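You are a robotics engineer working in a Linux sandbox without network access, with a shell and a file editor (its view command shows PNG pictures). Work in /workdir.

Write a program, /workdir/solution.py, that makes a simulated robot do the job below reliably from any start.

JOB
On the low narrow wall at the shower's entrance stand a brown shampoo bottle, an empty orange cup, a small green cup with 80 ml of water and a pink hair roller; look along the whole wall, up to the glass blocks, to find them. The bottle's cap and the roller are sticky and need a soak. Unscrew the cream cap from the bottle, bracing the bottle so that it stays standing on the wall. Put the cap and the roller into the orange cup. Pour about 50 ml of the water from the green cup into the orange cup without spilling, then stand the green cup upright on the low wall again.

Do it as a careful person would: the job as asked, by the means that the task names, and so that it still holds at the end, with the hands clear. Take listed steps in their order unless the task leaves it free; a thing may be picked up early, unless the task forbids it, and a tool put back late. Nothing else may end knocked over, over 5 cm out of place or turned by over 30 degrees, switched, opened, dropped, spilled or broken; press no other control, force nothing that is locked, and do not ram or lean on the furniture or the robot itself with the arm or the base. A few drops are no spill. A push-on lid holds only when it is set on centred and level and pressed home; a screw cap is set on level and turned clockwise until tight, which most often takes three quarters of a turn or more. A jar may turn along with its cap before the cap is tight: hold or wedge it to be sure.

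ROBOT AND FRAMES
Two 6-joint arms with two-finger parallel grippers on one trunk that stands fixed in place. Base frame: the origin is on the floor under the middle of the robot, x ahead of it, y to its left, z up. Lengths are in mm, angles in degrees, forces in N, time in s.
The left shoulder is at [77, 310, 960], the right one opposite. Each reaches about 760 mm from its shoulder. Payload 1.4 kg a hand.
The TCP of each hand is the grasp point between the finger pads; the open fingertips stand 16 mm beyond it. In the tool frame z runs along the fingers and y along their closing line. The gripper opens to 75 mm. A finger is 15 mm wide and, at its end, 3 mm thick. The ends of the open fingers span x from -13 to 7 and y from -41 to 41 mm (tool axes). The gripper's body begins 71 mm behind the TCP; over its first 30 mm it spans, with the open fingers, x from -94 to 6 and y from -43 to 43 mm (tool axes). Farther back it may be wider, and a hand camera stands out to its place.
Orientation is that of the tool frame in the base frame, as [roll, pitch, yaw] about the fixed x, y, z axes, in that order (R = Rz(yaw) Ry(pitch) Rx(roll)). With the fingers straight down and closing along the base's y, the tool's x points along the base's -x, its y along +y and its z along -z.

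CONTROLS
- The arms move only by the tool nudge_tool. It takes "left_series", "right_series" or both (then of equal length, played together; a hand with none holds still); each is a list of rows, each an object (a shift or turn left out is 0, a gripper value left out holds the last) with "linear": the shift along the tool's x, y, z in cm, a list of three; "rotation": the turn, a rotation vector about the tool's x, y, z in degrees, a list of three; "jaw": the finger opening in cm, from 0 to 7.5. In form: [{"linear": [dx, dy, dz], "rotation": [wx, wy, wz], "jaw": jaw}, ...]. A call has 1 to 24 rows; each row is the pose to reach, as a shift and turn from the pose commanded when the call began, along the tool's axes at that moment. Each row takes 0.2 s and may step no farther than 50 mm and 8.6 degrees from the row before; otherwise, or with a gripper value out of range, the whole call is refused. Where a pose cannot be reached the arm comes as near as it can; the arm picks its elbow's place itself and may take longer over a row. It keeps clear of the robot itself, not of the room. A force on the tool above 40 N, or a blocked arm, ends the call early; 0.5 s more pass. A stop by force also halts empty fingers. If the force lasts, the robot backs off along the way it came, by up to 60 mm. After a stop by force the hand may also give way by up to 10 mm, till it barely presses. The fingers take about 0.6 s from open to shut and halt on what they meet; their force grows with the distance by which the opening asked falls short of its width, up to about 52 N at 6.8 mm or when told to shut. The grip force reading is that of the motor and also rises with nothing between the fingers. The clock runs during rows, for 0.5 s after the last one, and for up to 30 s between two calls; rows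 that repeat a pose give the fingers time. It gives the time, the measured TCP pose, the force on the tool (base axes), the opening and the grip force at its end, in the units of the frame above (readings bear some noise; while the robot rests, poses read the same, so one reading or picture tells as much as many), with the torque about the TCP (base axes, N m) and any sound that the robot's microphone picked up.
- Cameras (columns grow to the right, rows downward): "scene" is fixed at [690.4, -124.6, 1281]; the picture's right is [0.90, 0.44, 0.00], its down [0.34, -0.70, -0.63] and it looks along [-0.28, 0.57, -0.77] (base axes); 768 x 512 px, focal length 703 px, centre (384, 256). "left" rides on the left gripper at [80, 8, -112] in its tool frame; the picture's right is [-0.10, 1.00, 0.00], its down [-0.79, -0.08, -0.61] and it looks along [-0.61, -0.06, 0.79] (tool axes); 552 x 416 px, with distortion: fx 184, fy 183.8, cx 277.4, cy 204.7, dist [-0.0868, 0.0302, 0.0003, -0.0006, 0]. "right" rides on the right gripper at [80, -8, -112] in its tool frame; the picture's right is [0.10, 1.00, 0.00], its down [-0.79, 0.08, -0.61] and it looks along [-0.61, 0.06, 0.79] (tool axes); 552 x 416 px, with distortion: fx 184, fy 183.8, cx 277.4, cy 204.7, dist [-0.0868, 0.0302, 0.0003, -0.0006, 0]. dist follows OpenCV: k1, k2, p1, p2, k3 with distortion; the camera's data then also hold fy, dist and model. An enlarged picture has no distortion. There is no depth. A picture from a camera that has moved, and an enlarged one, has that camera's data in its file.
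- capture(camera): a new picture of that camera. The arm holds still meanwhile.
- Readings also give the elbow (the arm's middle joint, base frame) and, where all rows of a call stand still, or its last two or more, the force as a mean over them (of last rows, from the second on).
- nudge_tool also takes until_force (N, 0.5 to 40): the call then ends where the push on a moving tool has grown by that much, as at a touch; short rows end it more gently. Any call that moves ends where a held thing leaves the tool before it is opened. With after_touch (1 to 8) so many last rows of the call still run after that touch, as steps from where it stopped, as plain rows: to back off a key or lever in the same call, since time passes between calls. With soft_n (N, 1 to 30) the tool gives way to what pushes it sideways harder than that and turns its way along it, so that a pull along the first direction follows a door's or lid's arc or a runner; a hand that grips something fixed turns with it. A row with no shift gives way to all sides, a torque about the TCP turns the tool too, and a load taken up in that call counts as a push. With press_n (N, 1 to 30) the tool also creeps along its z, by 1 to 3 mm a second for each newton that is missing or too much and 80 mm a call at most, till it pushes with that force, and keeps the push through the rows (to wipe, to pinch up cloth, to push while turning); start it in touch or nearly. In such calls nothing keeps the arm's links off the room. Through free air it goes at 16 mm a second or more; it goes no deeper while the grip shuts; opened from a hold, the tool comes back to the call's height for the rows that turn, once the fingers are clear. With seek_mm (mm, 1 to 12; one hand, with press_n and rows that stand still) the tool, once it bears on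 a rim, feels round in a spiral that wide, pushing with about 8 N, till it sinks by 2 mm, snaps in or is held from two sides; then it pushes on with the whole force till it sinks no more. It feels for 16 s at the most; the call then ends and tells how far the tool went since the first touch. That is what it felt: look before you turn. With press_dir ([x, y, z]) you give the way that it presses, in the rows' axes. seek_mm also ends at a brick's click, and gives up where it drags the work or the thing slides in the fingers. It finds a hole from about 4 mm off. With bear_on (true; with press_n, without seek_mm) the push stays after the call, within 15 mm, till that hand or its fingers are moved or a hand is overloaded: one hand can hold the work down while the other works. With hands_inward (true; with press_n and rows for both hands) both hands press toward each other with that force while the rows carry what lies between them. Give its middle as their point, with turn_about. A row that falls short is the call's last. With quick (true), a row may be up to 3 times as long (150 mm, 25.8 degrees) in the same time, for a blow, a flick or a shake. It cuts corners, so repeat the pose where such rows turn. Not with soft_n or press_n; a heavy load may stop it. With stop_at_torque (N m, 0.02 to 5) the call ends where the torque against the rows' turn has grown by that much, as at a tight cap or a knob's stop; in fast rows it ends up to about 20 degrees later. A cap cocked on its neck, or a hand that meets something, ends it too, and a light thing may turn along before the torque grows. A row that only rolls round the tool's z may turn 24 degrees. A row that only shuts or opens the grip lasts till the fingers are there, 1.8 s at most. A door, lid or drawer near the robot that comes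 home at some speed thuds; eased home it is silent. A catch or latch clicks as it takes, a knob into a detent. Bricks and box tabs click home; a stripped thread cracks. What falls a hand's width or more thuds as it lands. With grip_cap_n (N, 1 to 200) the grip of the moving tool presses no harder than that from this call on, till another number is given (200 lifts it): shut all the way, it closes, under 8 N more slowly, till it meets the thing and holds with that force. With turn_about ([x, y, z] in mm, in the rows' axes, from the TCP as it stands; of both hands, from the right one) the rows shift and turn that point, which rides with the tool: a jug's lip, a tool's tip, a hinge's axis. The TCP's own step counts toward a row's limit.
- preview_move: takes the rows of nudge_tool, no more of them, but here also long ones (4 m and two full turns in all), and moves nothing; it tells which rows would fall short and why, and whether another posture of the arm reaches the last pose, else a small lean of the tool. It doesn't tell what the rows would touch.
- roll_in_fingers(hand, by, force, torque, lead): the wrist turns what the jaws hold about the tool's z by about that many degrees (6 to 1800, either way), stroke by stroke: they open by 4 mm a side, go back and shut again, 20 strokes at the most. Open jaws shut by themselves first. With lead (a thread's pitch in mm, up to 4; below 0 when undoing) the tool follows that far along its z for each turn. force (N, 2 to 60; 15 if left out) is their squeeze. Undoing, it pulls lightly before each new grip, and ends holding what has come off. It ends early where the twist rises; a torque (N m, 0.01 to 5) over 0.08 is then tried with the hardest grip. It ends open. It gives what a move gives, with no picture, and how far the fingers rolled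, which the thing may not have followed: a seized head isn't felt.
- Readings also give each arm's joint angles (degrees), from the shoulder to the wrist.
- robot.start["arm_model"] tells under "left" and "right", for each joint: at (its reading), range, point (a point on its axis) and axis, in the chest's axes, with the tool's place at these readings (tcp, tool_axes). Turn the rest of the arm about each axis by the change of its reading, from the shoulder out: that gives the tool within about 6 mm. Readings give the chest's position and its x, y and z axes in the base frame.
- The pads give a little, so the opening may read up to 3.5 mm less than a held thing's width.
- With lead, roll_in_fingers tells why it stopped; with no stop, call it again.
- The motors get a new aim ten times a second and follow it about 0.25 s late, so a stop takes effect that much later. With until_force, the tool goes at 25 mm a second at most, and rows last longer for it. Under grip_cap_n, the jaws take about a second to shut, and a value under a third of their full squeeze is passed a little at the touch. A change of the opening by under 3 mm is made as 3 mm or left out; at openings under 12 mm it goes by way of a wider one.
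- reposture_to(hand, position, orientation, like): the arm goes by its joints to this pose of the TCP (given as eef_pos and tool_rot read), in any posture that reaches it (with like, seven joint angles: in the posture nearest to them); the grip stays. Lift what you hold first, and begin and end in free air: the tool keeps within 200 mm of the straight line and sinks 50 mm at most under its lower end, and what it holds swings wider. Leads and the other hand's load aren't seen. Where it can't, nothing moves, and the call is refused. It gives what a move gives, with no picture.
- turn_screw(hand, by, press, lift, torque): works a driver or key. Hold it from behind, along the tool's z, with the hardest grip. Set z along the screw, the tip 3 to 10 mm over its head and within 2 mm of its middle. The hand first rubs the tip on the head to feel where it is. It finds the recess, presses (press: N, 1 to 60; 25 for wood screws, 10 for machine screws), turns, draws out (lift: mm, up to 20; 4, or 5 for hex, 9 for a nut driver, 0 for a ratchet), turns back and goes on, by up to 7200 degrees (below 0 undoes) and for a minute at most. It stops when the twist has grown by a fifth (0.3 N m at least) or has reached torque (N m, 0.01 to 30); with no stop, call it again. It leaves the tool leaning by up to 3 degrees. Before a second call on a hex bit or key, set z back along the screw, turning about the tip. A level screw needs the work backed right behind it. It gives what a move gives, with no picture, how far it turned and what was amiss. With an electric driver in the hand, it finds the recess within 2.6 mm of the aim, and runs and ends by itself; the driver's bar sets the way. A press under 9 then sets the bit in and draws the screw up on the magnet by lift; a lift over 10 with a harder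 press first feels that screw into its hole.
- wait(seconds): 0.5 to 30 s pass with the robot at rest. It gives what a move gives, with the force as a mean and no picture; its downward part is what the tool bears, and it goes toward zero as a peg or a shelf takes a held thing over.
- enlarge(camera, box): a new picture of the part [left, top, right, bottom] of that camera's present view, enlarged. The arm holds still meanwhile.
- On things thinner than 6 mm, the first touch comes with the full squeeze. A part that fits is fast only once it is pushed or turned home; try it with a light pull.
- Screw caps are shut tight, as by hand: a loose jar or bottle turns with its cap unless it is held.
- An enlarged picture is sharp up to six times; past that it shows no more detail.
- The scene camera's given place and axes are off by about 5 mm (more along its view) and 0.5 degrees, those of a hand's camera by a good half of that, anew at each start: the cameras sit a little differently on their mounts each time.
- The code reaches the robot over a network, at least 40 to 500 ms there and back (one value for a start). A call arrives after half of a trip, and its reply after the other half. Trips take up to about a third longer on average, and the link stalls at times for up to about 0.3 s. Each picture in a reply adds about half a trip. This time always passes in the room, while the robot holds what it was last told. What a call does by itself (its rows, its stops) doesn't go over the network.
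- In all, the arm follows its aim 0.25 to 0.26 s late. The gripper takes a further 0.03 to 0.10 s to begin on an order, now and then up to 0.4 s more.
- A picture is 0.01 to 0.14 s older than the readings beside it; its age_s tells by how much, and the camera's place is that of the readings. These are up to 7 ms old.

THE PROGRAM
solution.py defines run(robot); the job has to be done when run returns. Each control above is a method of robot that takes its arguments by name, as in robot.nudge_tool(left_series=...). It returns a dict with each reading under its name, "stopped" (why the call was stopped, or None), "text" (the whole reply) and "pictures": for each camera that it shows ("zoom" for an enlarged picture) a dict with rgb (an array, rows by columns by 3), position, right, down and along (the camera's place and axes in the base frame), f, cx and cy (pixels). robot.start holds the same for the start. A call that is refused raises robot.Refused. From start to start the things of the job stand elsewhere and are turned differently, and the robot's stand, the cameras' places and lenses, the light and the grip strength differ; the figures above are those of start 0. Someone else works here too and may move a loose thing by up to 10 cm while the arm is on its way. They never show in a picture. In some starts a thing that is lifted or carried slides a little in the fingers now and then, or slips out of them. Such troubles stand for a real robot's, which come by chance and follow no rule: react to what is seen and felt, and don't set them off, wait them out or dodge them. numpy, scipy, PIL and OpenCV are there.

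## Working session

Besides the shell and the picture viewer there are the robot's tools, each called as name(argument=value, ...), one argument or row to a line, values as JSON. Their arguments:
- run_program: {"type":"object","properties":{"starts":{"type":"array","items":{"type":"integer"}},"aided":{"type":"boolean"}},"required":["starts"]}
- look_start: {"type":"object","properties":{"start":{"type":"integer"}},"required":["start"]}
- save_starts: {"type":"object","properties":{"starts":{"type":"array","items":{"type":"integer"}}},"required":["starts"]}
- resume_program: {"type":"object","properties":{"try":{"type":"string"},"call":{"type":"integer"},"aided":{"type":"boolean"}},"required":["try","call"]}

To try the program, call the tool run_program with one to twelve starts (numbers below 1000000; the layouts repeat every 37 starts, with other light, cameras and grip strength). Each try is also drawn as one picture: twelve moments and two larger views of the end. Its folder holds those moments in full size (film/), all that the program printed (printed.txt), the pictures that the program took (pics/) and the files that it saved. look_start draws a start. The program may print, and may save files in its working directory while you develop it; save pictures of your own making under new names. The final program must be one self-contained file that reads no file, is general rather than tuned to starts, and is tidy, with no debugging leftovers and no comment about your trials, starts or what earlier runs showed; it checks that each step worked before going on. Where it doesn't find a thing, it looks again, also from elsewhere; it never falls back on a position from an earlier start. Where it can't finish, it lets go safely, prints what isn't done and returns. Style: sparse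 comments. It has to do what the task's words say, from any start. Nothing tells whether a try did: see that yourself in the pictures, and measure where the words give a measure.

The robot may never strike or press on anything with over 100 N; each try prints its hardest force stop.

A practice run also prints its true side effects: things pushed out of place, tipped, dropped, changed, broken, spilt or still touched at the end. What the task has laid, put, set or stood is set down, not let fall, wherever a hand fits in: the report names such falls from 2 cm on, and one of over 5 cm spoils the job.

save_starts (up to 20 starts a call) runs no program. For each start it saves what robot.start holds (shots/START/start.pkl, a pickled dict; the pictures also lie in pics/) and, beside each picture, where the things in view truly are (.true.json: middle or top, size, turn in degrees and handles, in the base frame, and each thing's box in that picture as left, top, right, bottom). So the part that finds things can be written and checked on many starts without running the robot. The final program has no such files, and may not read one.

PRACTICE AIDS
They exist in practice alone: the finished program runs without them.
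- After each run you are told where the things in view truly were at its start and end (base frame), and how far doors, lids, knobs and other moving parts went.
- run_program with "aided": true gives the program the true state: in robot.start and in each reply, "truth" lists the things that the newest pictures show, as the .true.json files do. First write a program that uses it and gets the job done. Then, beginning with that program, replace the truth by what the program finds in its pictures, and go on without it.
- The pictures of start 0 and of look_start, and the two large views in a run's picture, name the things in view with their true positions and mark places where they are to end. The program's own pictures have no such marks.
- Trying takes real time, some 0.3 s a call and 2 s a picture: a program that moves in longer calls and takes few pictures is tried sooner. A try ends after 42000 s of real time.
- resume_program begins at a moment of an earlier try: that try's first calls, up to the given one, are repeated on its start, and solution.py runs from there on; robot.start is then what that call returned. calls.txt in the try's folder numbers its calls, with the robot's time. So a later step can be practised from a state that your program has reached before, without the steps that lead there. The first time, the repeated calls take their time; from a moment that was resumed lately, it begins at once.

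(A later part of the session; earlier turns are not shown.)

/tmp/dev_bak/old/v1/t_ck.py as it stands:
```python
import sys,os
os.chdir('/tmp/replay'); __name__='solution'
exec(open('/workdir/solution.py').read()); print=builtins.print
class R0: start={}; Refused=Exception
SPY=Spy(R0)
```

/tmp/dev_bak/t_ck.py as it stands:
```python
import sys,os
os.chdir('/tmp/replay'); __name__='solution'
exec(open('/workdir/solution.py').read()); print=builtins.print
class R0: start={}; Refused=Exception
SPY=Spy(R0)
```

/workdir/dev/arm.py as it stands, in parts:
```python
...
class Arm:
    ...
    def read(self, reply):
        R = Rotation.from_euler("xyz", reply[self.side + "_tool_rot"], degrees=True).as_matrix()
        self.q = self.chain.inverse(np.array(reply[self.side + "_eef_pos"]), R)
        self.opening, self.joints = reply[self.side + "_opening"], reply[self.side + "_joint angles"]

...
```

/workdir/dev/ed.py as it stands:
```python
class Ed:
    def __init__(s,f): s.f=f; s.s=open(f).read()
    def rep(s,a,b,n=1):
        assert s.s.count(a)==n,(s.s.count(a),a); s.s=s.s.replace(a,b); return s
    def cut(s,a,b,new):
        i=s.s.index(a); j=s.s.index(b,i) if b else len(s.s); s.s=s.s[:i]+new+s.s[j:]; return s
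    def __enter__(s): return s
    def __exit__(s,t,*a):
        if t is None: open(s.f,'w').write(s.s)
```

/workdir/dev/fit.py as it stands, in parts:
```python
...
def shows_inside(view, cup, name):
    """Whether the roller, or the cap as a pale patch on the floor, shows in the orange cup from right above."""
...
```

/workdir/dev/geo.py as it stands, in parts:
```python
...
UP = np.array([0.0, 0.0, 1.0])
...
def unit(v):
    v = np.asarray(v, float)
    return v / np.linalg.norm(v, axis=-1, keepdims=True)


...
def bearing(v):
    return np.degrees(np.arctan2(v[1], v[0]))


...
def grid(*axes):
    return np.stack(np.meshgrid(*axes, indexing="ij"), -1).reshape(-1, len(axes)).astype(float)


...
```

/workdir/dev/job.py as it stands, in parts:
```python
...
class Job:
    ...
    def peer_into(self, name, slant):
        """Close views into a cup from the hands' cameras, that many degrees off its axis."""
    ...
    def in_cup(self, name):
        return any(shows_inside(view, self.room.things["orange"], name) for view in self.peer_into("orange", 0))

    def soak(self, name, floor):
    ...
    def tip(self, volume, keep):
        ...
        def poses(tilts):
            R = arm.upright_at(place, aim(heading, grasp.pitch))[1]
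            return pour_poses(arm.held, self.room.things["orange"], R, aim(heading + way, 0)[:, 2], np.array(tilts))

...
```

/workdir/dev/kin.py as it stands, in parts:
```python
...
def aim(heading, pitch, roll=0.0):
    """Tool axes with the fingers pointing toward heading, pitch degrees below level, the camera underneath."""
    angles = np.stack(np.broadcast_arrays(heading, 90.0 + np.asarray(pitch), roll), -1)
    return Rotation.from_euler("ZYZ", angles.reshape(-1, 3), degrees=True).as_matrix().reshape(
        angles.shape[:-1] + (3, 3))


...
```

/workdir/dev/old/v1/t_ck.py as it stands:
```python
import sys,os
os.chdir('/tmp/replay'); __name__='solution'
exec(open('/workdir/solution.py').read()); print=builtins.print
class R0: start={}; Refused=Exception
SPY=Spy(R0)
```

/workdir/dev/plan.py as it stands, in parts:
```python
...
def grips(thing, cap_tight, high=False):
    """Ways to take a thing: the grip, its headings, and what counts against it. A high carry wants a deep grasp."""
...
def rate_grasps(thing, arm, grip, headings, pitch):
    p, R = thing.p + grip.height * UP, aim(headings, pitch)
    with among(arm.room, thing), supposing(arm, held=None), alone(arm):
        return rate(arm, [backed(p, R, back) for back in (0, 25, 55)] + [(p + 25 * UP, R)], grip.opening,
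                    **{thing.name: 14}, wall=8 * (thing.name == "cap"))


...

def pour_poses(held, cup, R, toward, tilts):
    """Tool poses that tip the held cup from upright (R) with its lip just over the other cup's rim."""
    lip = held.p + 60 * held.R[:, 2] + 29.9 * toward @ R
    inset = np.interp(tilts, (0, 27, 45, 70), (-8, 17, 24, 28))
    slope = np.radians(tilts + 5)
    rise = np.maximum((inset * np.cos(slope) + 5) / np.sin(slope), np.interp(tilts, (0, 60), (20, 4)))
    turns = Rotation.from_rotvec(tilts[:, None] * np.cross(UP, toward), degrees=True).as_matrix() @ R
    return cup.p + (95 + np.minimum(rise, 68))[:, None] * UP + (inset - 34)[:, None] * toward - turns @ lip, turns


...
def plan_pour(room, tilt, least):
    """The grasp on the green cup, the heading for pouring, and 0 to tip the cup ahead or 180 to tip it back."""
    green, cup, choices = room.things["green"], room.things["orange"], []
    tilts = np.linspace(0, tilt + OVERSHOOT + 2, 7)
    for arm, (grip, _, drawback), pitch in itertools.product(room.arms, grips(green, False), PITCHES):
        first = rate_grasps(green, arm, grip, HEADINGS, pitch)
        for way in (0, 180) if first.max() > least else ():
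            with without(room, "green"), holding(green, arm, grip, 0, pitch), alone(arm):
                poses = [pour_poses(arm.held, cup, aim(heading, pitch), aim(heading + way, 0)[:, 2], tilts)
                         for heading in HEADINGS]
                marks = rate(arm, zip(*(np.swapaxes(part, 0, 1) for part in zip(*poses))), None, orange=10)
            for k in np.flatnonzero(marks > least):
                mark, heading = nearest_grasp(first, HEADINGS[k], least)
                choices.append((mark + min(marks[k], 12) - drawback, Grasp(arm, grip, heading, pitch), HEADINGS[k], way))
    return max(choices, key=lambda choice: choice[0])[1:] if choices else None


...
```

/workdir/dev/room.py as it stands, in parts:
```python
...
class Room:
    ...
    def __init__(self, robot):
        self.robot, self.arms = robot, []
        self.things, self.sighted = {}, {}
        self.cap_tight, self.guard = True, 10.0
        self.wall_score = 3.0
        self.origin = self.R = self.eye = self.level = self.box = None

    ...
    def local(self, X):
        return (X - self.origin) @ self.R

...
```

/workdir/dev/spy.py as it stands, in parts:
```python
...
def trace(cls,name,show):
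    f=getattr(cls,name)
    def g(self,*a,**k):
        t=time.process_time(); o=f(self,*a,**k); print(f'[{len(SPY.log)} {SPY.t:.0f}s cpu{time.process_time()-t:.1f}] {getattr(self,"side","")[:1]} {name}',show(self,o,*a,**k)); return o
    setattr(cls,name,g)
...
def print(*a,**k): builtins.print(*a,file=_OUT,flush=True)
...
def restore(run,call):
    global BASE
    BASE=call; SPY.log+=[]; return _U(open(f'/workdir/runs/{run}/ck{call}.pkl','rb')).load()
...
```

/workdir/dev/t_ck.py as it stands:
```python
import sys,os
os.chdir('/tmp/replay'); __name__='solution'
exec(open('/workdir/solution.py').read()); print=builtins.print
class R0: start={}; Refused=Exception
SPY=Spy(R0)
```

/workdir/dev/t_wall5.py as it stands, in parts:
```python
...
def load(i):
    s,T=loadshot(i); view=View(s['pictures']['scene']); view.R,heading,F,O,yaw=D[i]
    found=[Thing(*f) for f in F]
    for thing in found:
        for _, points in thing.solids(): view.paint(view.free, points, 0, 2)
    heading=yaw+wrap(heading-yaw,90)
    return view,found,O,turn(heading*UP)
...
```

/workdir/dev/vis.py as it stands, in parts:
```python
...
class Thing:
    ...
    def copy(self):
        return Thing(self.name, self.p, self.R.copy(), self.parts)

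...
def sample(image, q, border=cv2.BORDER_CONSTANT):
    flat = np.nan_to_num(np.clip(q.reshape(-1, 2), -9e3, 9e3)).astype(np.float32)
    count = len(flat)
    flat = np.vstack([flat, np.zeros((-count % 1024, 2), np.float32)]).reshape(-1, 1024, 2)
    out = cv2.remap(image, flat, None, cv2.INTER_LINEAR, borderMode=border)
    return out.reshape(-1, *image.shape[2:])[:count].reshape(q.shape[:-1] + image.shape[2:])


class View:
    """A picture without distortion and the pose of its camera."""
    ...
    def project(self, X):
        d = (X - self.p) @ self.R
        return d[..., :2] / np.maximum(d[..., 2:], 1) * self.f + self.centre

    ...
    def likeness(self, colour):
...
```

```bash
cd /workdir/dev; cat vis.py | sed -n 1,227p; sed -n '/^def shows_inside/,$p' fit.py
```

```text
def lathe(*rings, power=2.0):
    """Corner points of a convex solid; a ring is (height, radius) or (height, half length, half width)."""
    t = np.linspace(0, 2 * np.pi, 32, endpoint=False)
    c, s = (np.sign(w) * np.abs(w) ** (2 / power) for w in (np.cos(t), np.sin(t)))
    return np.vstack([np.c_[r[1] * c, r[-1] * s, np.full(32, float(r[0]))] for r in rings])


SHAPES = {
    "orange": [("orange", lathe((0, 27.9), (95, 34)))],
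    "green": [("green", lathe((0, 24.5), (60, 29.9)))],
    "roller": [("pink", lathe((0, 19.2), (2, 19.2))), ("pink", lathe((2, 17.5), (58, 17.5))),
               ("pink", lathe((58, 19.2), (60, 19.2)))],
    "bottle": [("brown", lathe((0, 32.2, 19), (4, 34, 20.7), (139.5, 34, 20.7), (150, 30.6, 18.5),
                               (158, 23.6, 14), (162, 14, 9), power=2.3)),
               ("cream", lathe((164.6, 15.5), (183.4, 15.5), (185.4, 14)))],
    "cap": [("cream", lathe((0, 15.5), (18.8, 15.5), (20.8, 14)))],
}
GREEN_RIM = [("rim", lathe((60, 29.9)))]

# Colour, narrowest and widest radius, height.
SIZES = {"orange": ("orange", 27.9, 34, 95), "green": ("green", 24.5, 29.9, 60), "roller": ("pink", 17.5, 19.2, 60),
         "bottle": ("brown", 20.7, 34, 158), "cap": ("cream", 15.5, 15.5, 20.8)}

# Hue, hue tolerance, saturation ramp, and a channel mix that drops at the outline.
COLOURS = {
    "orange": (28, 11, (0.3, 0.5), (1, 0, -1)),
    "brown": (13, 8, (0.3, 0.5), (1, -0.6, -0.4)),
    "green": (130, 25, (0.18, 0.32), (-0.6, 1, -0.4)),
    "rim": (130, 25, (0.18, 0.32), (-0.6, 1, -0.4)),
    "pink": (322, 30, (0.05, 0.11), (0.55, -1, 0.45)),
    "cream": (52, 30, (0.005, 0.025), (0.3, 0.5, 0)),
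    "dark": (0, 180, (-2, -1), (-0.3, -0.5, -0.2)),
}


class Thing:
    def __init__(self, name, p, R=None, parts=None):
        self.name, self.parts = name, list(parts or SHAPES[name])
        self.p = np.array(p, float)
        self.R = np.eye(3) if R is None else R

    def solids(self):
        return [(colour, points @ self.R.T + self.p) for colour, points in self.parts]

    def copy(self):
        return Thing(self.name, self.p, self.R.copy(), self.parts)

    def out_of(self, p, R):
        """The thing in the world, if it lies so in the frame p, R."""
        return Thing(self.name, p + R @ self.p, R @ self.R, self.parts)

    def into(self, p, R):
        return Thing(self.name, (self.p - p) @ R, R.T @ self.R, self.parts)

    def moved(self, p, yaw=0.0):
        return Thing(self.name, p, turn(yaw * UP) @ self.R, self.parts)

    def distance(self, X):
        _, narrow, wide, height = SIZES[self.name]
        x, y, z = np.moveaxis((X - self.p) @ self.R, -1, 0)
        out = np.hypot(x, y)
        if self.name == "bottle":
            size = (np.abs(x / wide) ** 2.3 + np.abs(y / narrow) ** 2.3 + 1e-9) ** (-1 / 2.3)
            side = out * (1 - size * np.interp(z, (140, 150, 158), (1, 0.9, 0.7)))
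            return np.minimum(corner(side, z - height), corner(out - 15.5, z - 186))
        side = out - np.interp(z, (0, height), (narrow, wide))
        return corner(np.abs(side + 1.75) - 1.75 if self.name == "orange" else side, z - height)


def sample(image, q, border=cv2.BORDER_CONSTANT):
    flat = np.nan_to_num(np.clip(q.reshape(-1, 2), -9e3, 9e3)).astype(np.float32)
    count = len(flat)
    flat = np.vstack([flat, np.zeros((-count % 1024, 2), np.float32)]).reshape(-1, 1024, 2)
    out = cv2.remap(image, flat, None, cv2.INTER_LINEAR, borderMode=border)
    return out.reshape(-1, *image.shape[2:])[:count].reshape(q.shape[:-1] + image.shape[2:])


class View:
    """A picture without distortion and the pose of its camera."""

    def __init__(self, picture):
        self.raw = np.ascontiguousarray(picture["rgb"])
        self.f = picture["f"]
        self.centre = np.array([picture["cx"], picture["cy"]]) - 0.5
        self.p = np.array(picture["position"], float)
        self.R = upright([picture["right"], picture["down"], picture["along"]])
        rgb = self.raw.astype(np.float32)
        grey = rgb.mean(2)
        plain = (grey > 40) & (grey < 235) & (np.ptp(rgb, axis=2) < 0.22 * grey)
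        cast = np.median(rgb[plain] / grey[plain, None], axis=0) if plain.sum() > 500 else 1
        cast = 1 + (cast - 1) * ramp(rgb.max(2, keepdims=True), 255, 200)
        self.rgb = cv2.GaussianBlur((rgb / cast).astype(np.float32), (0, 0), 0.7)
        self.hsv = cv2.cvtColor(self.rgb, cv2.COLOR_RGB2HSV)
        self.free = np.zeros(grey.shape, np.float32)
        self.free[2:-2, 2:-2] = 1
        self.near = np.full(grey.shape, 1e4, np.float32)
        self.maps = {}

    def project(self, X):
        d = (X - self.p) @ self.R
        return d[..., :2] / np.maximum(d[..., 2:], 1) * self.f + self.centre

    def frame(self, points):
        """The part of the picture that holds the points."""
        q, size = self.project(points), np.array(self.free.shape[::-1]) - 1
        half = np.minimum(size * max(np.ptp(q, axis=0) / size) / 2 + 4, size / 2)
        middle = np.clip((q.min(0) + q.max(0)) / 2, half, size - half)
        return np.r_[middle - half, middle + half].astype(int).tolist()

    def rays(self, q):
        return np.c_[(q - self.centre) / self.f, np.ones(len(q))]

    def likeness(self, colour):
        if colour not in self.maps:
            hue, tolerance, saturation, _ = COLOURS[colour]
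            h, s, v = cv2.split(self.hsv)
            like = ramp(np.abs(wrap(h - hue)), tolerance + 7, tolerance) * ramp(s, *saturation)
            if colour == "cream":
                like *= ramp(s, 0.36, 0.26) * ramp(v, 60, 100)
            else:
                like *= ramp(v, 130, 40) if colour == "dark" else ramp(s * v, 6, 14)
            self.maps[colour] = like.astype(np.float32)
        return self.maps[colour]

    def hull(self, points):
        """Corners of a solid's outline, or None if it is not ahead of the camera."""
        points = points[(points - self.p) @ self.R[:, 2] > 8]
        if len(points) < 4:
            return None
        return points[cv2.convexHull(self.project(points).astype(np.float32), returnPoints=False)[:, 0]]

    def paint(self, image, points, value, margin=0):
        corners = self.hull(points)
        if corners is not None:
            polygon = np.clip(self.project(corners), -9e3, 9e3).round().astype(np.int32)
            cv2.fillConvexPoly(image, polygon, value)
            if margin:
                cv2.polylines(image, [polygon], True, value, 2 * margin)

    def cover(self, centres, radii):
        """Note balls that hide what lies behind them."""
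        depth = (centres - self.p) @ self.R[:, 2]
        spots = np.clip(self.project(centres), -9e3, 9e3).round().astype(int)
        for i in np.argsort(-depth):
            if depth[i] > radii[i]:
                cv2.circle(self.near, spots[i].tolist(), int(radii[i] * self.f / depth[i]), float(depth[i]), -1)

    def shows(self, X):
        q = self.project(X)
        return (sample(self.free, q) > 0.99) & (sample(self.near, q) > (X - self.p) @ self.R[:, 2])

    def outline(self, thing, others):
        """Per part: colour, the points of its outline that nothing hides, and their normals in the picture."""
        shown = self.free.copy()
        distance = lambda t: np.linalg.norm((t.p - self.p)[:2])
        for other in others:
            if other.name != thing.name and distance(other) < distance(thing):
                for _, points in other.solids():
                    self.paint(shown, points, 0, 2)
        solids = thing.solids()
        found = []
        for i, (colour, points) in enumerate(solids):
            corners = self.hull(points)
            if corners is None or ((points - self.p) @ self.R[:, 2]).min() < 20:
                continue
            corners = np.vstack([corners, corners[:1]])
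            steps = np.diff(self.project(corners), axis=0)
            run = np.r_[0, np.cumsum(np.hypot(*steps.T) + 1e-6)]
            at = np.linspace(0, run[-1], int(np.clip(run[-1] / 3, 16, 110)), endpoint=False)
            k = np.searchsorted(run, at, "right") - 1
            X = corners[k] + (corners[k + 1] - corners[k]) * ((at - run[k]) / np.diff(run)[k])[:, None]
            normals = unit(steps[k] + 1e-9) @ np.array([[0, -1], [1, 0]])
            seen = shown.copy()
            for j, (other_colour, other_points) in enumerate(solids):
                if j != i and colour not in ("cream", "rim"):
                    self.paint(seen, other_points, 0, 2 if other_colour == "cream" else 0)
            keep = (sample(seen, self.project(X) + normals) > 0.99) & self.shows(X)
            if keep.any():
                found.append((colour, X[keep], normals[keep]))
        return found

    def edges(self, colour, X, normals, reach):
        """How far along each normal the colour ends, and where such an end was found."""
        t = np.arange(-reach - 6, reach + 6.1, 0.5)
        q = self.project(X)[:, None] + normals[:, None] * t[:, None]
        like = sample(self.likeness(colour), q)
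        key = sample(self.rgb, q) @ np.array(COLOURS[colour][3], np.float32)
        clear = sample(self.free, q)[:, 12:-12] > 0.99
        window = lambda a, shift: a[:, 12 + shift:len(t) - 12 + shift]
        inside = (window(like, -3) + window(like, -5) + window(like, -7)) / 3
        outside = np.minimum(window(like, 6), window(like, 9))
        drop = window(key, -1) - window(key, 1)
        if colour == "cream":
            drop = np.abs(drop)
        score = drop * inside * (1 - outside * (0.7 if colour in ("cream", "dark", "rim") else 1))
        t = t[12:-12]
        k = np.clip((score * clear / (1 + (t / reach) ** 2)).argmax(1), 1, len(t) - 2)
        i = np.arange(len(X))
        for _ in range(2):
            k = np.clip(k + np.argmax([drop[i, k - 1], drop[i, k], drop[i, k + 1]], 0) - 1, 1, len(t) - 2)
        a, b, c = drop[i, k - 1], drop[i, k], drop[i, k + 1]
        offset = t[k] + 0.25 * np.clip((a - c) / np.minimum(a - 2 * b + c, -1e-6), -1, 1)
        return offset, (score[i, k] > 1.5) & clear[i, k] & (b >= np.maximum(a, c))

    def lines(self):
        return cv2.createLineSegmentDetector().detect(cv2.cvtColor(self.raw, cv2.COLOR_RGB2GRAY))[0]

    def align(self, room, scales):
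        """Turn the camera till the straight edges in view run along the room's axes."""
        if self.lines is None:
            return np.zeros((3, 3))
        a, b = self.lines[:, 0, :2].astype(float), self.lines[:, 0, 2:].astype(float)
        length = np.hypot(*(a - b).T)
        keep = (length > 14) & (sample(self.free, (a + b) / 2) > 0.5)
        a, b, noise = self.rays(a[keep]), self.rays(b[keep]), np.hypot(0.15, 12 / length[keep])
        normal, middle, i = unit(np.cross(a, b)), unit(a + b), np.arange(len(a))
        for scale in np.repeat(scales, 2):
            axes = self.R.T @ room
            sine = np.sqrt(np.maximum(1 - (middle @ axes) ** 2, 0.02))
            errors = np.degrees(normal @ axes / sine)
            k = np.abs(errors).argmin(1)
            J = np.cross(normal @ self.R.T, room.T[k]) / sine[i, k][:, None]
            w = 1 / noise ** 2 / (1 + (errors[i, k] / np.hypot(scale, noise)) ** 2) ** 2
            information = J.T @ (J * w[:, None])
            self.R = turn(-np.linalg.solve(information + np.eye(3), J.T @ (w * errors[i, k]))) @ self.R
        return information
def shows_inside(view, cup, name):
    """Whether the roller, or the cap as a pale patch on the floor, shows in the orange cup from right above."""
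    disc = grid(np.arange(-24, 25), np.arange(-24, 25), [24])
    q = view.project(cup.p + disc[np.hypot(*disc[:, :2].T) < 24])
    _, saturation, value = sample(view.hsv, q).T
    like = sample(view.likeness("pink"), q) if name == "roller" else (saturation < 0.52) & (value > 30)
    return like.mean() > 0.15


def room_bearing(view):
    """The bearing of the room's walls; the view's camera is levelled by them."""
    given = view.R

    def support(guess):
        view.R = given
        return np.trace(view.align(turn(guess * UP), (2, 1, 0.5)))

    guess = max(range(0, 90, 5), key=support)
    view.R = given
    view.align(turn(guess * UP), (2, 1, 0.6, 0.4, 0.3))
    swing = turn_of(view.R @ given.T)[2]
    view.R = turn(-swing * UP) @ view.R
    return guess - swing


def wall_scores(view, R, middles):
    """How plainly the wall shows at each of the middles: two dark tiles in a white frame, and glass toward R's x."""
    shade = np.where(view.free < 1, np.nan, np.log(view.rgb.min(2) + 10))
    eye = (view.p - middles.mean(0)) @ R
    (x, y, z), near = np.eye(3), np.sign(eye[1])

    def line(start, end, brighter=None, width=2, count=12):
        X = middles[:, None] + np.linspace(start, end, count) @ R.T
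        side = width * unit(np.cross(R @ np.subtract(end, start), X.mean((0, 1)) - view.p))
        a, b, c = (sample(shade, view.project(X + k * side), cv2.BORDER_REPLICATE) for k in (-1, 0, 1))
        contrast = 6 * (b - np.maximum(a, c)) if brighter is None else 4 * (c - a) * np.sign(side @ R @ brighter)
        return np.nan_to_num(np.tanh(contrast)).mean(1)

    along = lambda v, height, way: line((-245, v * near, height), (235, v * near, height), way, count=30)
    across = lambda u, *look: line((u, -27, 0), (u, 27, 0), *look)
    return (3 * along(33, 0, near * y) + 3 * along(-33, 0, -near * y) + along(40, -10, z)
            + sum(across(u, way * x) for u, way in ((-256, 1), (-249, -1), (53, 1), (59, -1), (235, 1)))
            + across(-252, None, 8) + across(56, None, 6) + line((-250, 40 * near, -15), (-250, 40 * near, -200), -x)
            + (eye[0] < 200) * line((243, -33 * near, 15), (243, -33 * near, 250), -near * y))


def find_wall(view, heading, things):
    """Score, middle and axes of the wall's top that the things stand on; its y axis points to the robot's side."""
    choices = [(0, None, None)]
    for quarter in range(4):
        R = turn((heading + 90 * quarter) * UP)
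        feet = np.array([thing.p for thing in things]) @ R
        low, high = feet.max(0) - [228, 40, 0], feet.min(0) + [242, 40, 0]
        middles = grid(np.arange(low[0], high[0], 1.5), np.arange(low[1], high[1], 1.5), feet[:1, 2]) @ R.T
        if len(middles) and feet[0, 1] < 0:
            scores = wall_scores(view, R, middles)
            choices.append((scores.max(), middles[scores.argmax()], R))
    return max(choices, key=lambda choice: choice[0])
```

```bash
cd /workdir/dev; mkdir -p old/v7; cp geo.py vis.py fit.py kin.py room.py arm.py plan.py job.py old/v7/
cat > /tmp/e.py <<'P'
from ed import Ed
with Ed('fit.py') as e:
    e.rep('''def room_bearing(view):''','''def roller_top(view, cup):
    """How far off the orange cup's axis the roller's upper end shows from right above: a bright ring round a hole."""
    spots = grid(np.arange(-36, 37), np.arange(-36, 37), [0])
    radius = np.hypot(*spots[:, :2].T).reshape(73, 73)
    bright = sample(view.likeness("pink") * view.hsv[..., 2], view.project(cup.p + 90 * UP + spots)).reshape(73, 73)
    score = cv2.filter2D(bright, -1, (radius < 18) - 2.0 * (radius < 8))
    return spots[np.where(radius < 15, score, -1).argmax()]


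def room_bearing(view):''')
P
PYTHONPATH=. python3 /tmp/e.py; ./mk.sh spy.py e8.py
cat > t_top.py <<'P'
exec(open('t_ck.py').read())
import glob,re
ims=[]
for run,pics,_,T in pickle.load(open('/tmp/hi.pkl','rb')):
    tr=open(f'/workdir/runs/{run}/trace.txt').read()
    n=int(re.findall(r'\[(\d+) \d+s cpu[\d.]+\]  in_cup roller True',tr)[-1])
    V=[v for v in pickle.load(open(f'/workdir/runs/{run}/views.pkl','rb')) if v[0]<=n][-1]
    p=dict(pics['zoom']); p['rgb']=cv2.imdecode(p['rgb'],1); view=View(p); view.p,view.R=V[1],V[2]
    cup=[Thing(t[0],t[1],t[2]) for t in V[4] if t[0]=='orange'][0]
    d=roller_top(view,cup); r=T['heated roller']
    print(run,d,np.array(r['centre'])-T['rinsing cup']['centre'],r['tilt'])
    spots=grid(np.arange(-40,40,.4),np.arange(-40,40,.4),[90]); im=sample(view.raw,view.project(cup.p+spots)).reshape(200,200,3).copy()
    cv2.circle(im,(int((d[1]+40)/.4),int((d[0]+40)/.4)),46,(0,255,0),1); ims.append(im[...,::-1])
cv2.imwrite('/tmp/p.png',np.hstack(ims))
P
python3 t_top.py
```

```text
055_start102 [6. 8. 0.] [4. 5. 9.] 8
055_start107 [-10.  -4.   0.] [-9. -4. 17.] 4
055_start74 [4. 5. 0.] [4. 6. 9.] 0
055_start86 [1. 7. 0.] [1. 7. 9.] 0
055_start88 [ 3. 10.  0.] [ 2.  4. 16.] 15
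055_start90 [ 0. -4.  0.] [-1. -4.  9.] 0
055_start91 [-2.  0.  0.] [-2.  1.  9.] 0
055_start92 [4. 2. 0.] [4. 3. 9.] 0
055_start94 [  0. -10.   0.] [-1. -8.  9.] 5
```

View /tmp/p.png

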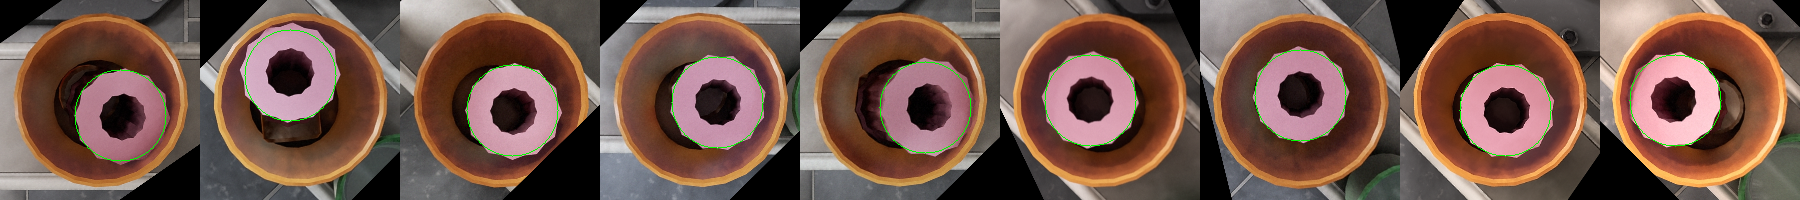

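```bash
cd /workdir/dev; cat > /tmp/e.py <<'P'
from ed import Ed
with Ed('room.py') as e:
    e.rep('''        self.cap_tight, self.guard = True, 10.0
''','''        self.cap_tight, self.roller_top, self.guard = True, np.zeros(3), 10.0
''')
with Ed('plan.py') as e:
    e.rep('''def pour_poses(held, cup, R, toward, tilts):
    """Tool poses that tip the held cup from upright (R) with its lip just over the other cup's rim."""
    lip = held.p + 60 * held.R[:, 2] + 29.9 * toward @ R
    inset = np.interp(tilts, (0, 27, 45, 70), (-8, 17, 24, 28))
''','''def stream_offset(top, toward):
    """How far beyond and left of the cup's middle to pour, so as to miss the raised edge of a leaning roller."""
    if np.linalg.norm(top) < 8.5:
        return 0, 0
    away = 15 * unit(top if unit(top) @ toward > 0.3 else -top)
    return max(away @ toward, 3), away @ np.cross(UP, toward)


def pour_poses(held, room, R, toward, tilts):
    """Tool poses that tip the held cup from upright (R) with its lip just over the orange cup's rim."""
    lip = held.p + 60 * held.R[:, 2] + 29.9 * toward @ R
    beyond, left = stream_offset(room.roller_top, toward)
    inset = np.interp(tilts, (0, 27, 45, 70), (-8, 17 + beyond, 24 + beyond, 28 + beyond))
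''')
    e.rep('''    return cup.p + (95 + np.minimum(rise, 68))[:, None] * UP + (inset - 34)[:, None] * toward - turns @ lip, turns
''','''    mouth = room.things["orange"].p + 95 * UP + left * np.cross(UP, toward)
    return mouth + np.minimum(rise, 68)[:, None] * UP + (inset - 34)[:, None] * toward - turns @ lip, turns
''')
    e.rep('''    green, cup, choices = room.things["green"], room.things["orange"], []
''','''    green, choices = room.things["green"], []
''')
    e.rep('pour_poses(arm.held, cup, aim(heading, pitch)','pour_poses(arm.held, room, aim(heading, pitch)')
with Ed('job.py') as e:
    e.rep('pour_poses(arm.held, self.room.things["orange"], R,','pour_poses(arm.held, self.room, R,')
    e.rep('''        return any(shows_inside(view, self.room.things["orange"], name) for view in self.peer_into("orange", 0))
''','''        for view in self.peer_into("orange", 0):
            if shows_inside(view, self.room.things["orange"], name):
                if name == "roller":
                    self.room.roller_top = roller_top(view, self.room.things["orange"])
                return True
        return False
''')
P
PYTHONPATH=. python3 /tmp/e.py; cat mock.py; grep -nE "Trouble|Blocked|Refused|!!|MISS|pick|set_down|brace|recover|back_off|Done|Not" ../runs/055_start107/trace.txt | cut -c1-230; echo; grep -nE "Trouble|Blocked|Refused|!!|MISS|pick|set_down|brace|recover|CK|Done|Not" ../runs/055_start108/trace.txt | cut -c1-230
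```

```text
from v0 import loadshot
import time,sys,pickle
for f in ['geo','vis','fit','kin','room','arm','plan']: exec(compile(open(f+'.py').read(),f+'.py','exec'))
np.set_printoptions(precision=1, suppress=True, linewidth=200)
NM={'green':'dosing cup','roller':'heated roller','orange':'rinsing cup','bottle':'shampoo bottle'}
class Rob:
    def preview_move(s,**k): return {'text':''}
def world(i,seed=None):
    s,T=loadshot(i); r=Rob(); r.start=s; room=Room(r); L=T['shower ledge']
    room.origin=np.array(L['top'],float); room.R=turn([0,0,L['yaw']+90])
    room.things={k:Thing(k,T[n]['centre'][:2]+[440],turn([0,0,T[n]['yaw']])) for k,n in NM.items()}
    left,right=Arm(r,room,'left'),Arm(r,room,'right')
    left.q=np.array([30,10,100,60,0,0.]); right.q=np.array([-30,10,100,60,0,0.])
    if seed is not None:
        g=np.random.default_rng(seed+i)
        for a in (left,right): a.flaws=a.flaws+0.5*SPREAD*g.normal(size=len(SPREAD))
    return room,left,right
39:CK 65 after pick
40:[65 116s cpu4.1]  pick roller r37h57/120/90 roller[341, -172, 475] y93 t0
50:CK 81 after set_down
51:[81 135s cpu1.8]  set_down orange[406, -75, 488] y126 t0 green[502, -14, 470] y-130 t0 bottle[546, 77, 521] y-134 t0 roller[336, -175, 470] y92 t0
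68:CK 111 after pick
69:[111 170s cpu3.0]  pick orange r66h80/30/90 orange[406, -74, 494] y126 t0
79:CK 126 after set_down
80:[126 189s cpu1.6]  set_down green[502, -14, 470] y-130 t0 bottle[546, 77, 521] y-134 t0 roller[336, -175, 470] y92 t0 orange[383, -130, 488] y126 t0
98:CK 151 after pick
99:[151 227s cpu3.7]  pick green l57h46/340/40 green[501, -12, 476] y-130 t0
109:CK 169 after set_down
110:[169 258s cpu1.5]  set_down bottle[546, 77, 521] y-134 t0 roller[336, -175, 470] y92 t0 orange[383, -130, 488] y126 t0 green[429, -80, 470] y151 t0
128:CK 205 after pick
129:[205 310s cpu3.2]  pick bottle r41h114/44/30 bottle[546, 76, 526] y-134 t1
139:CK 221 after set_down
140:[221 336s cpu2.0]  set_down roller[336, -175, 470] y92 t0 orange[383, -130, 488] y126 t0 green[429, -80, 470] y151 t0 bottle[444, -27, 521] y168 t0
156:CK 248 after brace
157:[248 382s cpu5.3]  brace [-10.  15. 110.  22.] bottle[444, -27, 521] y168 t0
235:CK 379 after pick
236:[379 592s cpu3.0]  pick bottle r41h114/-13/40 bottle[442, -29, 525] y168 t1
246:CK 398 after set_down
247:[398 622s cpu1.4]  set_down roller[336, -175, 470] y92 t0 orange[382, -130, 488] y126 t0 green[428, -83, 470] y151 t0 bottle[533, 42, 521] y-134 t0
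264:CK 427 after pick
265:[427 655s cpu2.8]  pick roller r37h57/40/74 roller[336, -175, 477] y92 t0
300:CK 483 after pick
301:[483 726s cpu2.8]  pick green r57h32/80/90 green[429, -81, 480] y151 t0
320:CK 517 after set_down
321:[517 776s cpu1.8]  set_down orange[384, -131, 488] y126 t0 bottle[533, 42, 521] y-134 t0 green[431, -72, 470] y169 t0
341:CK 556 after pick
342:[556 828s cpu3.1]  pick green r57h39/10/90 green[437, -70, 477] y169 t1
348:[570] MISS [34.9 18.  38.7]
349:[571 858s cpu0.0] r back_off [453.7 -35.3 466.6]
350:Blocked: something holds the right arm back
357:  !! 591 nudge_tool stopped in row 5 (right hand): the force on the tool passed its limit at 40 N (the readings are from after the stop); the commanded pose is now the measured one []
358:Refused: row 1 steps farther than a row can; nothing moved
373:    raise Blocked(f"the {self.side} arm was stopped: {reply['stopped']}")
374:<run_path>.Blocked: the right arm was stopped: stopped in row 5 (right hand): the force on the tool passed its limit at 40 N (the readings are from after the stop); the commanded pose is now the measured one
380:    self.recover()
385:  File "solution.py", line 1988, in recover
389:    self.set_down(arm, foot, level)
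396:  File "solution.py", line 1743, in set_down
406:    self.back_off()
411:  File "solution.py", line 1051, in back_off
426:Refused: row 1 steps farther than a row can; nothing moved
430:  !! 595 nudge_tool stopped in row 3 (right hand): the force on the tool passed its limit at 40 N (the readings are from after the stop); the commanded pose is now the measured one []
431:[596 883s cpu0.0] r back_off [497.  -10.4 514.9]
432:Blocked: the right arm was stopped: stopped in row 3 (right hand): the force on the tool passed its limit at 40 N (the readings are from after the stop); the commanded pose is now the measured one
434:  !! 599 nudge_tool stopped in row 4 (right hand): the force on the tool passed its limit at 40 N (the readings are from after the stop); the commanded pose is now the measured one []
435:[600 887s cpu0.0] r back_off [495.3 -11.4 510.9]
436:Blocked: the right arm was stopped: stopped in row 4 (right hand): the force on the tool passed its limit at 40 N (the readings are from after the stop); the commanded pose is now the measured one
438:[603] MISS [13.   6.8 21.9]
439:  !! 604 nudge_tool stopped in row 3 (right hand): the force on the tool passed its limit at 40 N (the readings are from after the stop); the commanded pose is now the measured one []
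440:Blocked: the right arm was stopped: stopped in row 3 (right hand): the force on the tool passed its limit at 40 N (the readings are from after the stop); the commanded pose is now the measured one
442:[607] MISS [10.2  4.7  9.9]
448:[613] MISS [8.1 6.8 9.7]
456:[627] MISS [7.2 5.4 9.1]
458:CK 629 after set_down
459:[629 917s cpu1.7]  set_down orange[384, -131, 488] y126 t0 bottle[533, 42, 521] y-134 t0 green[473, -26, 470] y85 t0
462:[633 928s cpu3.9]  recover orange[384, -131, 488] y126 t0 bottle[533, 42, 521] y-134 t0 green[473, -26, 470] y85 t0
479:CK 661 after pick
480:[661 961s cpu2.7]  pick orange r66h80/30/90 orange[385, -128, 494] y126 t1
490:CK 677 after set_down
491:[677 980s cpu1.2]  set_down bottle[533, 42, 521] y-134 t0 green[473, -26, 470] y85 t0 orange[412, -76, 488] y126 t0
494:Done.

21:CK 37 after start
22:Trouble: there is no place where both hands get at the bottle
26:[42 122s cpu0.8]  recover orange[359, -3, 488] y-177 t0 green[339, 106, 470] y-172 t0 roller[355, -76, 470] y42 t0 bottle[359, 289, 521] y21 t0
27:Trouble: there is no place where both hands get at the bottle
30:[45 154s cpu0.7]  recover orange[359, -3, 488] y-177 t0 green[339, 106, 470] y-172 t0 roller[355, -76, 470] y42 t0 bottle[359, 289, 521] y21 t0
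31:Trouble: there is no place where both hands get at the bottle
34:[48 186s cpu0.7]  recover orange[359, -3, 488] y-177 t0 green[339, 106, 470] y-172 t0 roller[355, -76, 470] y42 t0 bottle[359, 289, 521] y21 t0
35:Trouble: there is no place where both hands get at the bottle
38:[51 219s cpu0.8]  recover orange[359, -3, 488] y-177 t0 green[339, 106, 470] y-172 t0 roller[355, -76, 470] y42 t0 bottle[359, 289, 521] y21 t0
39:Trouble: there is no place where both hands get at the bottle
42:[54 251s cpu0.7]  recover orange[359, -3, 488] y-177 t0 green[339, 106, 470] y-172 t0 roller[355, -76, 470] y42 t0 bottle[359, 289, 521] y21 t0
43:Trouble: there is no place where both hands get at the bottle
46:[57 284s cpu0.7]  recover orange[359, -3, 488] y-177 t0 green[339, 106, 470] y-172 t0 roller[355, -76, 470] y42 t0 bottle[359, 289, 521] y21 t0
48:Not done: unscrew the cap and put it into the orange cup; put the roller into the orange cup; pour the water and stand the green cup down
```

```bash
cd /workdir/dev; sed -n 286,350p ../runs/055_start107/trace.txt | cut -c1-200; cat > t_108.py <<'P'
exec(open('t_ck.py').read())
job=restore('055_start108',37); room=job.room
print({k:room.local(t.p) for k,t in room.things.items()}, bearing(room.R[:,0]), bearing(room.things['bottle'].R[:,0]))
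for a in job.arms: print(a.side,a.flaws,a.chain.base,a.chain.low,a.chain.high,a.chain.crook)
b=room.things['bottle']
for arm in job.arms:
  for grip,hs,dr in grips(b,True):
    H,Pp=grid(hs,grip.pitches).T
    m=rate_grasps(b,arm,grip,H,Pp); k=np.argsort(-m)[:5]
    print(arm.side,grip.width,grip.height,[(int(H[i]),int(Pp[i]),round(m[i],1)) for i in k if m[i]>0])
P
python3 t_108.py; grep -E "pick|set_down|brace" ../runs/041_start34/trace.txt | cut -c1-200
```

```text
[458 699s cpu0.2]  survey unseen  moved 
[459 699s] r look o0.97/61 g0.91/52 b1.00/20 vague 1.7 jump [ 0.3  0.1 -1.3 -0.3  0.1 -0. ] things 0.4 0.9 0.0
[461 703s cpu0.1] r travel q [ 37.  89.  66.  22.   0. -42.] err [0.0, -0.2, 0.36, -1.03, -0.1, -0.29]
[462 703s cpu0.2]  survey unseen  moved 
[465 707s cpu0.0] r line [423.5 -81.1 527. ] miss [ 1.1 -0.1  0.4  0.  -0.1 -0.3]
[466 707s] r look o0.86/90 g0.81/64 b0.92/22 vague 1.3 jump [-0.4  0.1  0.8 -0.   0.1  0.2] things 0.8 0.5 0.0
[468 710s cpu0.0] r line [424.  -81.1 497. ] miss [-0.3 -0.6 -0.1 -0.1  0.2 -0.1]
[469 710s] r look o0.85/85 g0.73/56 b0.85/35 vague 1.1 jump [ 0.7  0.1  1.2  0.  -0.1  0. ] things 0.5 0.4 1.0
[470 712s cpu0.0] r line [423.7 -81.3 472. ] miss [-0.7 -0.3 -0.3 -0.1  0.1  0. ]
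[471 712s] r look o0.89/86 g0.64/52 b1.00/26 vague 1.1 jump [-0.  -0.1  0.2 -0.   0.  -0. ] things 0.4 0.3 0.0
[476 718s cpu0.0] r line [423.4 -81.2 472. ] miss [ 1.7  1.5 -0.5  0.2 -0.4 -0. ]
[477 720s cpu0.0] r jaw (0, 32) 54.7
[482 726s cpu0.1] r line [422.7 -81.4 476.4] miss [ 2.8  1.7  4.2 -0.1  0.1  0. ]
[483 726s] r look held 0.65/94 [-2.3  0.5 30.7] [  0.1  -0.2 -57.3] o0.85/78 b1.00/28 vague 1.1 jump [-0.1 -0.2 -0.9 -0.1  0.  -0. ] things 0.1 0.0
CK 483 after pick
[483 726s cpu2.8]  pick green r57h32/80/90 green[429, -81, 480] y151 t0
[486 733s cpu0.3] r travel q [ 44.  85.  76.  14.  -0. -45.] err [0.13, -0.06, 0.5, -0.51, -0.13, 0.17]
[487 733s cpu0.2]  survey unseen  moved 
[488 733s] r look held 0.71/98 [-1.9  0.6 30.6] [  0.4   0.  -57.3] o0.99/88 b0.93/102 vague 1.3 jump [-0.4  0.4 -0.4  0.2  0.1 -0.1] things 1.3 0.9
[490 739s cpu0.2]  survey unseen  moved 
[491 739s] r look held 0.70/98 [-1.4  1.  30.1] [  0.2  -0.1 -57.3] o0.99/89 b0.99/84 vague 1.2 jump [ 0.4 -0.1  0.2 -0.1 -0.1 -0.1] things 0.2 0.9
[496 745s cpu0.1] r line [379.1 -72.2 557.8] miss [ 1.3  0.5  0.6 -0.1 -0.   0.2]
[500 754s] r look held 0.70/98 [-2.9  0.3 30.4] [  0.   -0.1 -57.3] o0.98/89 b0.97/107 vague 1.1 jump [ 0.3  0.3  0.6  0.1 -0.   0. ] things 0.5 0.6
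[502 760s cpu0.3] r travel q [ 39.  97.  58.  21.  -0. -56.] err [0.13, -0.27, -0.07, 0.21, -0.32, 0.3]
[503 760s cpu0.3]  survey unseen  moved 
[504 760s] r look held 0.70/99 [-2.4  0.2 30.1] [ -0.2   0.  -57.3] o0.93/102 b0.98/79 vague 1.3 jump [ 0.1 -0.4  0.5 -0.1 -0.  -0. ] things 0.5 0.6
[505 762s cpu0.0] r line [425.6 -72.2 476.1] miss [-0.5 -0.5 -1.1 -0.4 -0.2 -0. ]
[506 762s] r look held 0.70/100 [-3.   0.2 29.8] [ -0.2  -0.2 -57.3] o0.87/86 b1.00/56 vague 1.2 jump [-0.1 -0.2 -0.3 -0.1  0.  -0. ] things 0.4 0.8
[508 765s cpu0.0] r line [425.5 -72.8 475.8] miss [0.3 0.3 0.3 0.  0.3 0. ]
[510 768s cpu0.0] r line [425.5 -72.8 471.8] miss [ 0.3 -0.2 -0.9  0.2 -0.3 -0.1]
[511 769s cpu0.0] r line [425.5 -72.8 467.8] miss [-0.   0.7  1.9  0.1 -0.1  0.3]
[512 771s cpu0.0] r relax by withdraw
[513 773s cpu0.0] r jaw (75,) 74.9
[516 776s] r look o0.92/95 b0.98/52 g0.78/85 vague 1.0 jump [-0.7 -0.2 -0.9 -0.   0.1 -0. ] things 0.4 0.4 1.5
CK 517 after set_down
[517 776s cpu1.8]  set_down orange[384, -131, 488] y126 t0 bottle[533, 42, 521] y-134 t0 green[431, -72, 470] y169 t0
[520 786s cpu0.1] r travel q [ -3.   4.  92.  81.  -1. -52.] err [-0.09, -0.49, 0.06, 0.04, -0.33, -0.09]
[521 786s cpu0.3]  survey unseen  moved 
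[522 786s cpu0.9]  measure 15.2
[523 790s cpu0.0] r jaw (75,) 74.9
[526 797s cpu0.1] r travel q [31. 67. 74. 35.  0. 22.] err [0.24, 0.09, -0.42, -0.23, 0.08, 0.25]
[527 797s cpu0.3]  survey unseen  moved 
[528 797s] r look o0.97/65 b0.91/20 g0.84/53 vague 1.6 jump [ 0.8  0.5 -1.7  0.3 -0.1  0. ] things 1.2 0.0 0.7
[530 802s cpu0.1] r travel q [32. 91. 57. 27. -0. 23.] err [-0.1, -0.19, 0.49, -0.68, 0.0, 0.09]
[531 802s cpu0.3]  survey unseen  moved 
[536 807s cpu0.1] r line [426.2 -68.5 534. ] miss [ 0.7  0.8  0.  -0.  -0.2  0. ]
[537 807s] r look o0.88/97 b1.00/13 g0.75/79 vague 1.4 jump [-1.   0.3  1.5  0.  -0.   0. ] things 0.9 0.0 1.3
[540 812s cpu0.0] r line [427.5 -68.3 504. ] miss [ 0.9  0.6 -0.1  0.1 -0.1  0. ]
[541 812s] r look o0.78/82 b0.83/30 g0.72/78 vague 1.1 jump [-0.2 -0.1  1.  -0.  -0.   0. ] things 0.4 0.0 0.4
[546 818s cpu0.1] r line [427.2 -68.1 479. ] miss [ 0.6 -0.  -0.4 -0.1 -0.1 -0. ]
[547 818s] r look o0.78/76 b0.63/17 g0.54/47 vague 1.2 jump [-0.7 -0.4  0.7 -0.  -0.  -0. ] things 2.2 0.0 2.4
[549 820s cpu0.0] r line [429.3 -66.8 479. ] miss [0.1 0.6 0.2 0.1 0.1 0.1]
[550 822s cpu0.0] r jaw (0, 32) 55.4
[555 828s cpu0.1] r line [428.1 -66.7 482.4] miss [ 1.8  0.4  1.8  0.1 -0.2 -0.1]
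[556 828s] r look held 0.47/62 [-4.8  0.1 37.8] [  0.5   0.6 -57.3] o0.82/75 b0.71/22 vague 1.2 jump [ 0.2  0.1  0.6  0.  -0.1 -0.1] things 0.4 0.0
CK 556 after pick
[556 828s cpu3.1]  pick green r57h39/10/90 green[437, -70, 477] y169 t1
[560 844s] r look held 0.50/69 [-6.   0.  37.5] [  2.    0.2 -57.3] o0.72/58 b0.00/0 vague 1.3 jump [ 0.5  0.6 -0.8  0.  -0.2  0.1] things 2.4 0.0
[562 847s cpu0.0] r line [468.1 -28.1 483.7] miss [-0.8 -1.  -0.6 -0.2 -0.1 -0.1]
[563 847s] r look held 0.50/65 [-6.  -0.1 37.5] [  2.6   0.5 -57.2] o0.75/60 b0.00/0 vague 1.3 jump [-0.  -0.3  0.9 -0.1 -0.1 -0. ] things 1.4 0.0
[568 853s cpu0.1] r line [468.2 -28.4 483.8] miss [ 7.9  4.2  5.2  0.7 -1.2 -0. ]
[569 855s cpu0.0] r line [468.2 -28.4 479.8] miss [-0.4 -0.2 -0.9 -0.1 -0.2  0. ]
[570] MISS [34.9 18.  38.7]
[571 858s cpu0.0] r back_off [453.7 -35.3 466.6]
Blocked: something holds the right arm back
{'orange': array([-85.5, -10.2,  -0. ]), 'green': array([26.2, 10.4,  0. ]), 'roller': array([-156.6,   -5.8,   -0. ]), 'bottle': array([210.4, -10.5,  -0. ])} 90.27810881621996 19.15387521711708
left [  0.2   0.3  -1.4   1.5   0.5  -0.2   0.    0.    0.    0.5   1.3   0.  -14.4   3.   -1.2   0.   -0.9   0. ] [ 59.9 300.  959.8] [-110.   -88.    25.8  -88.   -88.  -118. ] [110. 118. 175.  88.  88. 118.] 13.767297601258377
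right [ 0.2  0.5 -0.   2.3  0.6 -0.5  0.   0.   0.   0.5  1.3  0.   4.4 -4.7 -0.7  0.  -0.9  0. ] [  59.9 -300.   959.8] [-110.   -88.    25.8  -88.   -88.  -118. ] [110. 118. 175.  88.  88. 118.] 13.765048005428312
left 31 180 [(270, 130, np.float64(18.2)), (280, 130, np.float64(13.8)), (260, 130, np.float64(13.6)), (290, 130, np.float64(9.8)), (250, 130, np.float64(9.6))]
left 41 132 []
left 41 114 []
left 68 136 [(289, 130, np.float64(6.3))]
left 68 114 [(289, 130, np.float64(6.1))]
right 31 180 []
right 41 132 []
right 41 114 []
right 68 136 []
right 68 114 []
CK 61 after pick
[61 134s cpu1.7]  pick green l58/60/90 green[339, 107, 476] y-172 t0
CK 74 after set_down
[74 151s cpu1.0]  set_down orange[359, -3, 488] y-177 t0 roller[355, -76, 470] y42 t0 bottle[359, 289, 521] y21 t0 green[358, 65, 470] y-171 t0
CK 100 after pick
[100 191s cpu2.1]  pick bottle l31/230/130 bottle[357, 287, 526] y20 t1
CK 113 after set_down
[113 214s cpu1.4]  set_down orange[359, -3, 488] y-177 t0 roller[355, -76, 470] y42 t0 green[358, 65, 470] y-171 t0 bottle[341, 142, 521] y74 t0
CK 140 after brace
[140 262s cpu2.1]  brace [76. 20. 80. 20.] bottle[340, 142, 521] y74 t0
CK 273 after pick
[273 493s cpu2.1]  pick bottle l68/344/120 bottle[348, 139, 528] y74 t2
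CK 289 after set_down
[289 520s cpu1.0]  set_down orange[359, -2, 488] y-175 t0 roller[355, -76, 470] y42 t0 green[358, 65, 470] y-171 t0 bottle[362, 258, 521] y19 t0
CK 314 after pick
[314 554s cpu1.8]  pick roller l37/240/74 roller[353, -74, 475] y42 t0
CK 365 after pick
[365 627s cpu2.4]  pick green l58/250/40 green[358, 65, 476] y-170 t0
CK 383 after set_down
[383 650s cpu0.9]  set_down orange[357, -2, 488] y-178 t0 bottle[362, 258, 521] y19 t0 green[353, 67, 470] y-166 t0
CK 415 after pick
[415 702s cpu1.8]  pick green l58/60/110 green[356, 66, 476] y-167 t0
CK 437 after set_down
[437 727s cpu1.0]  set_down orange[357, -2, 488] y-178 t0 bottle[362, 258, 521] y19 t0 green[355, 76, 470] y-167 t0
CK 470 after pick
[470 777s cpu1.8]  pick green l58/50/110 green[352, 78, 476] y-168 t0
CK 507 after set_down
[507 835s cpu0.7]  set_down orange[358, -1, 488] y-178 t0 bottle[362, 258, 521] y19 t0 green[354, 77, 470] y-167 t0
```

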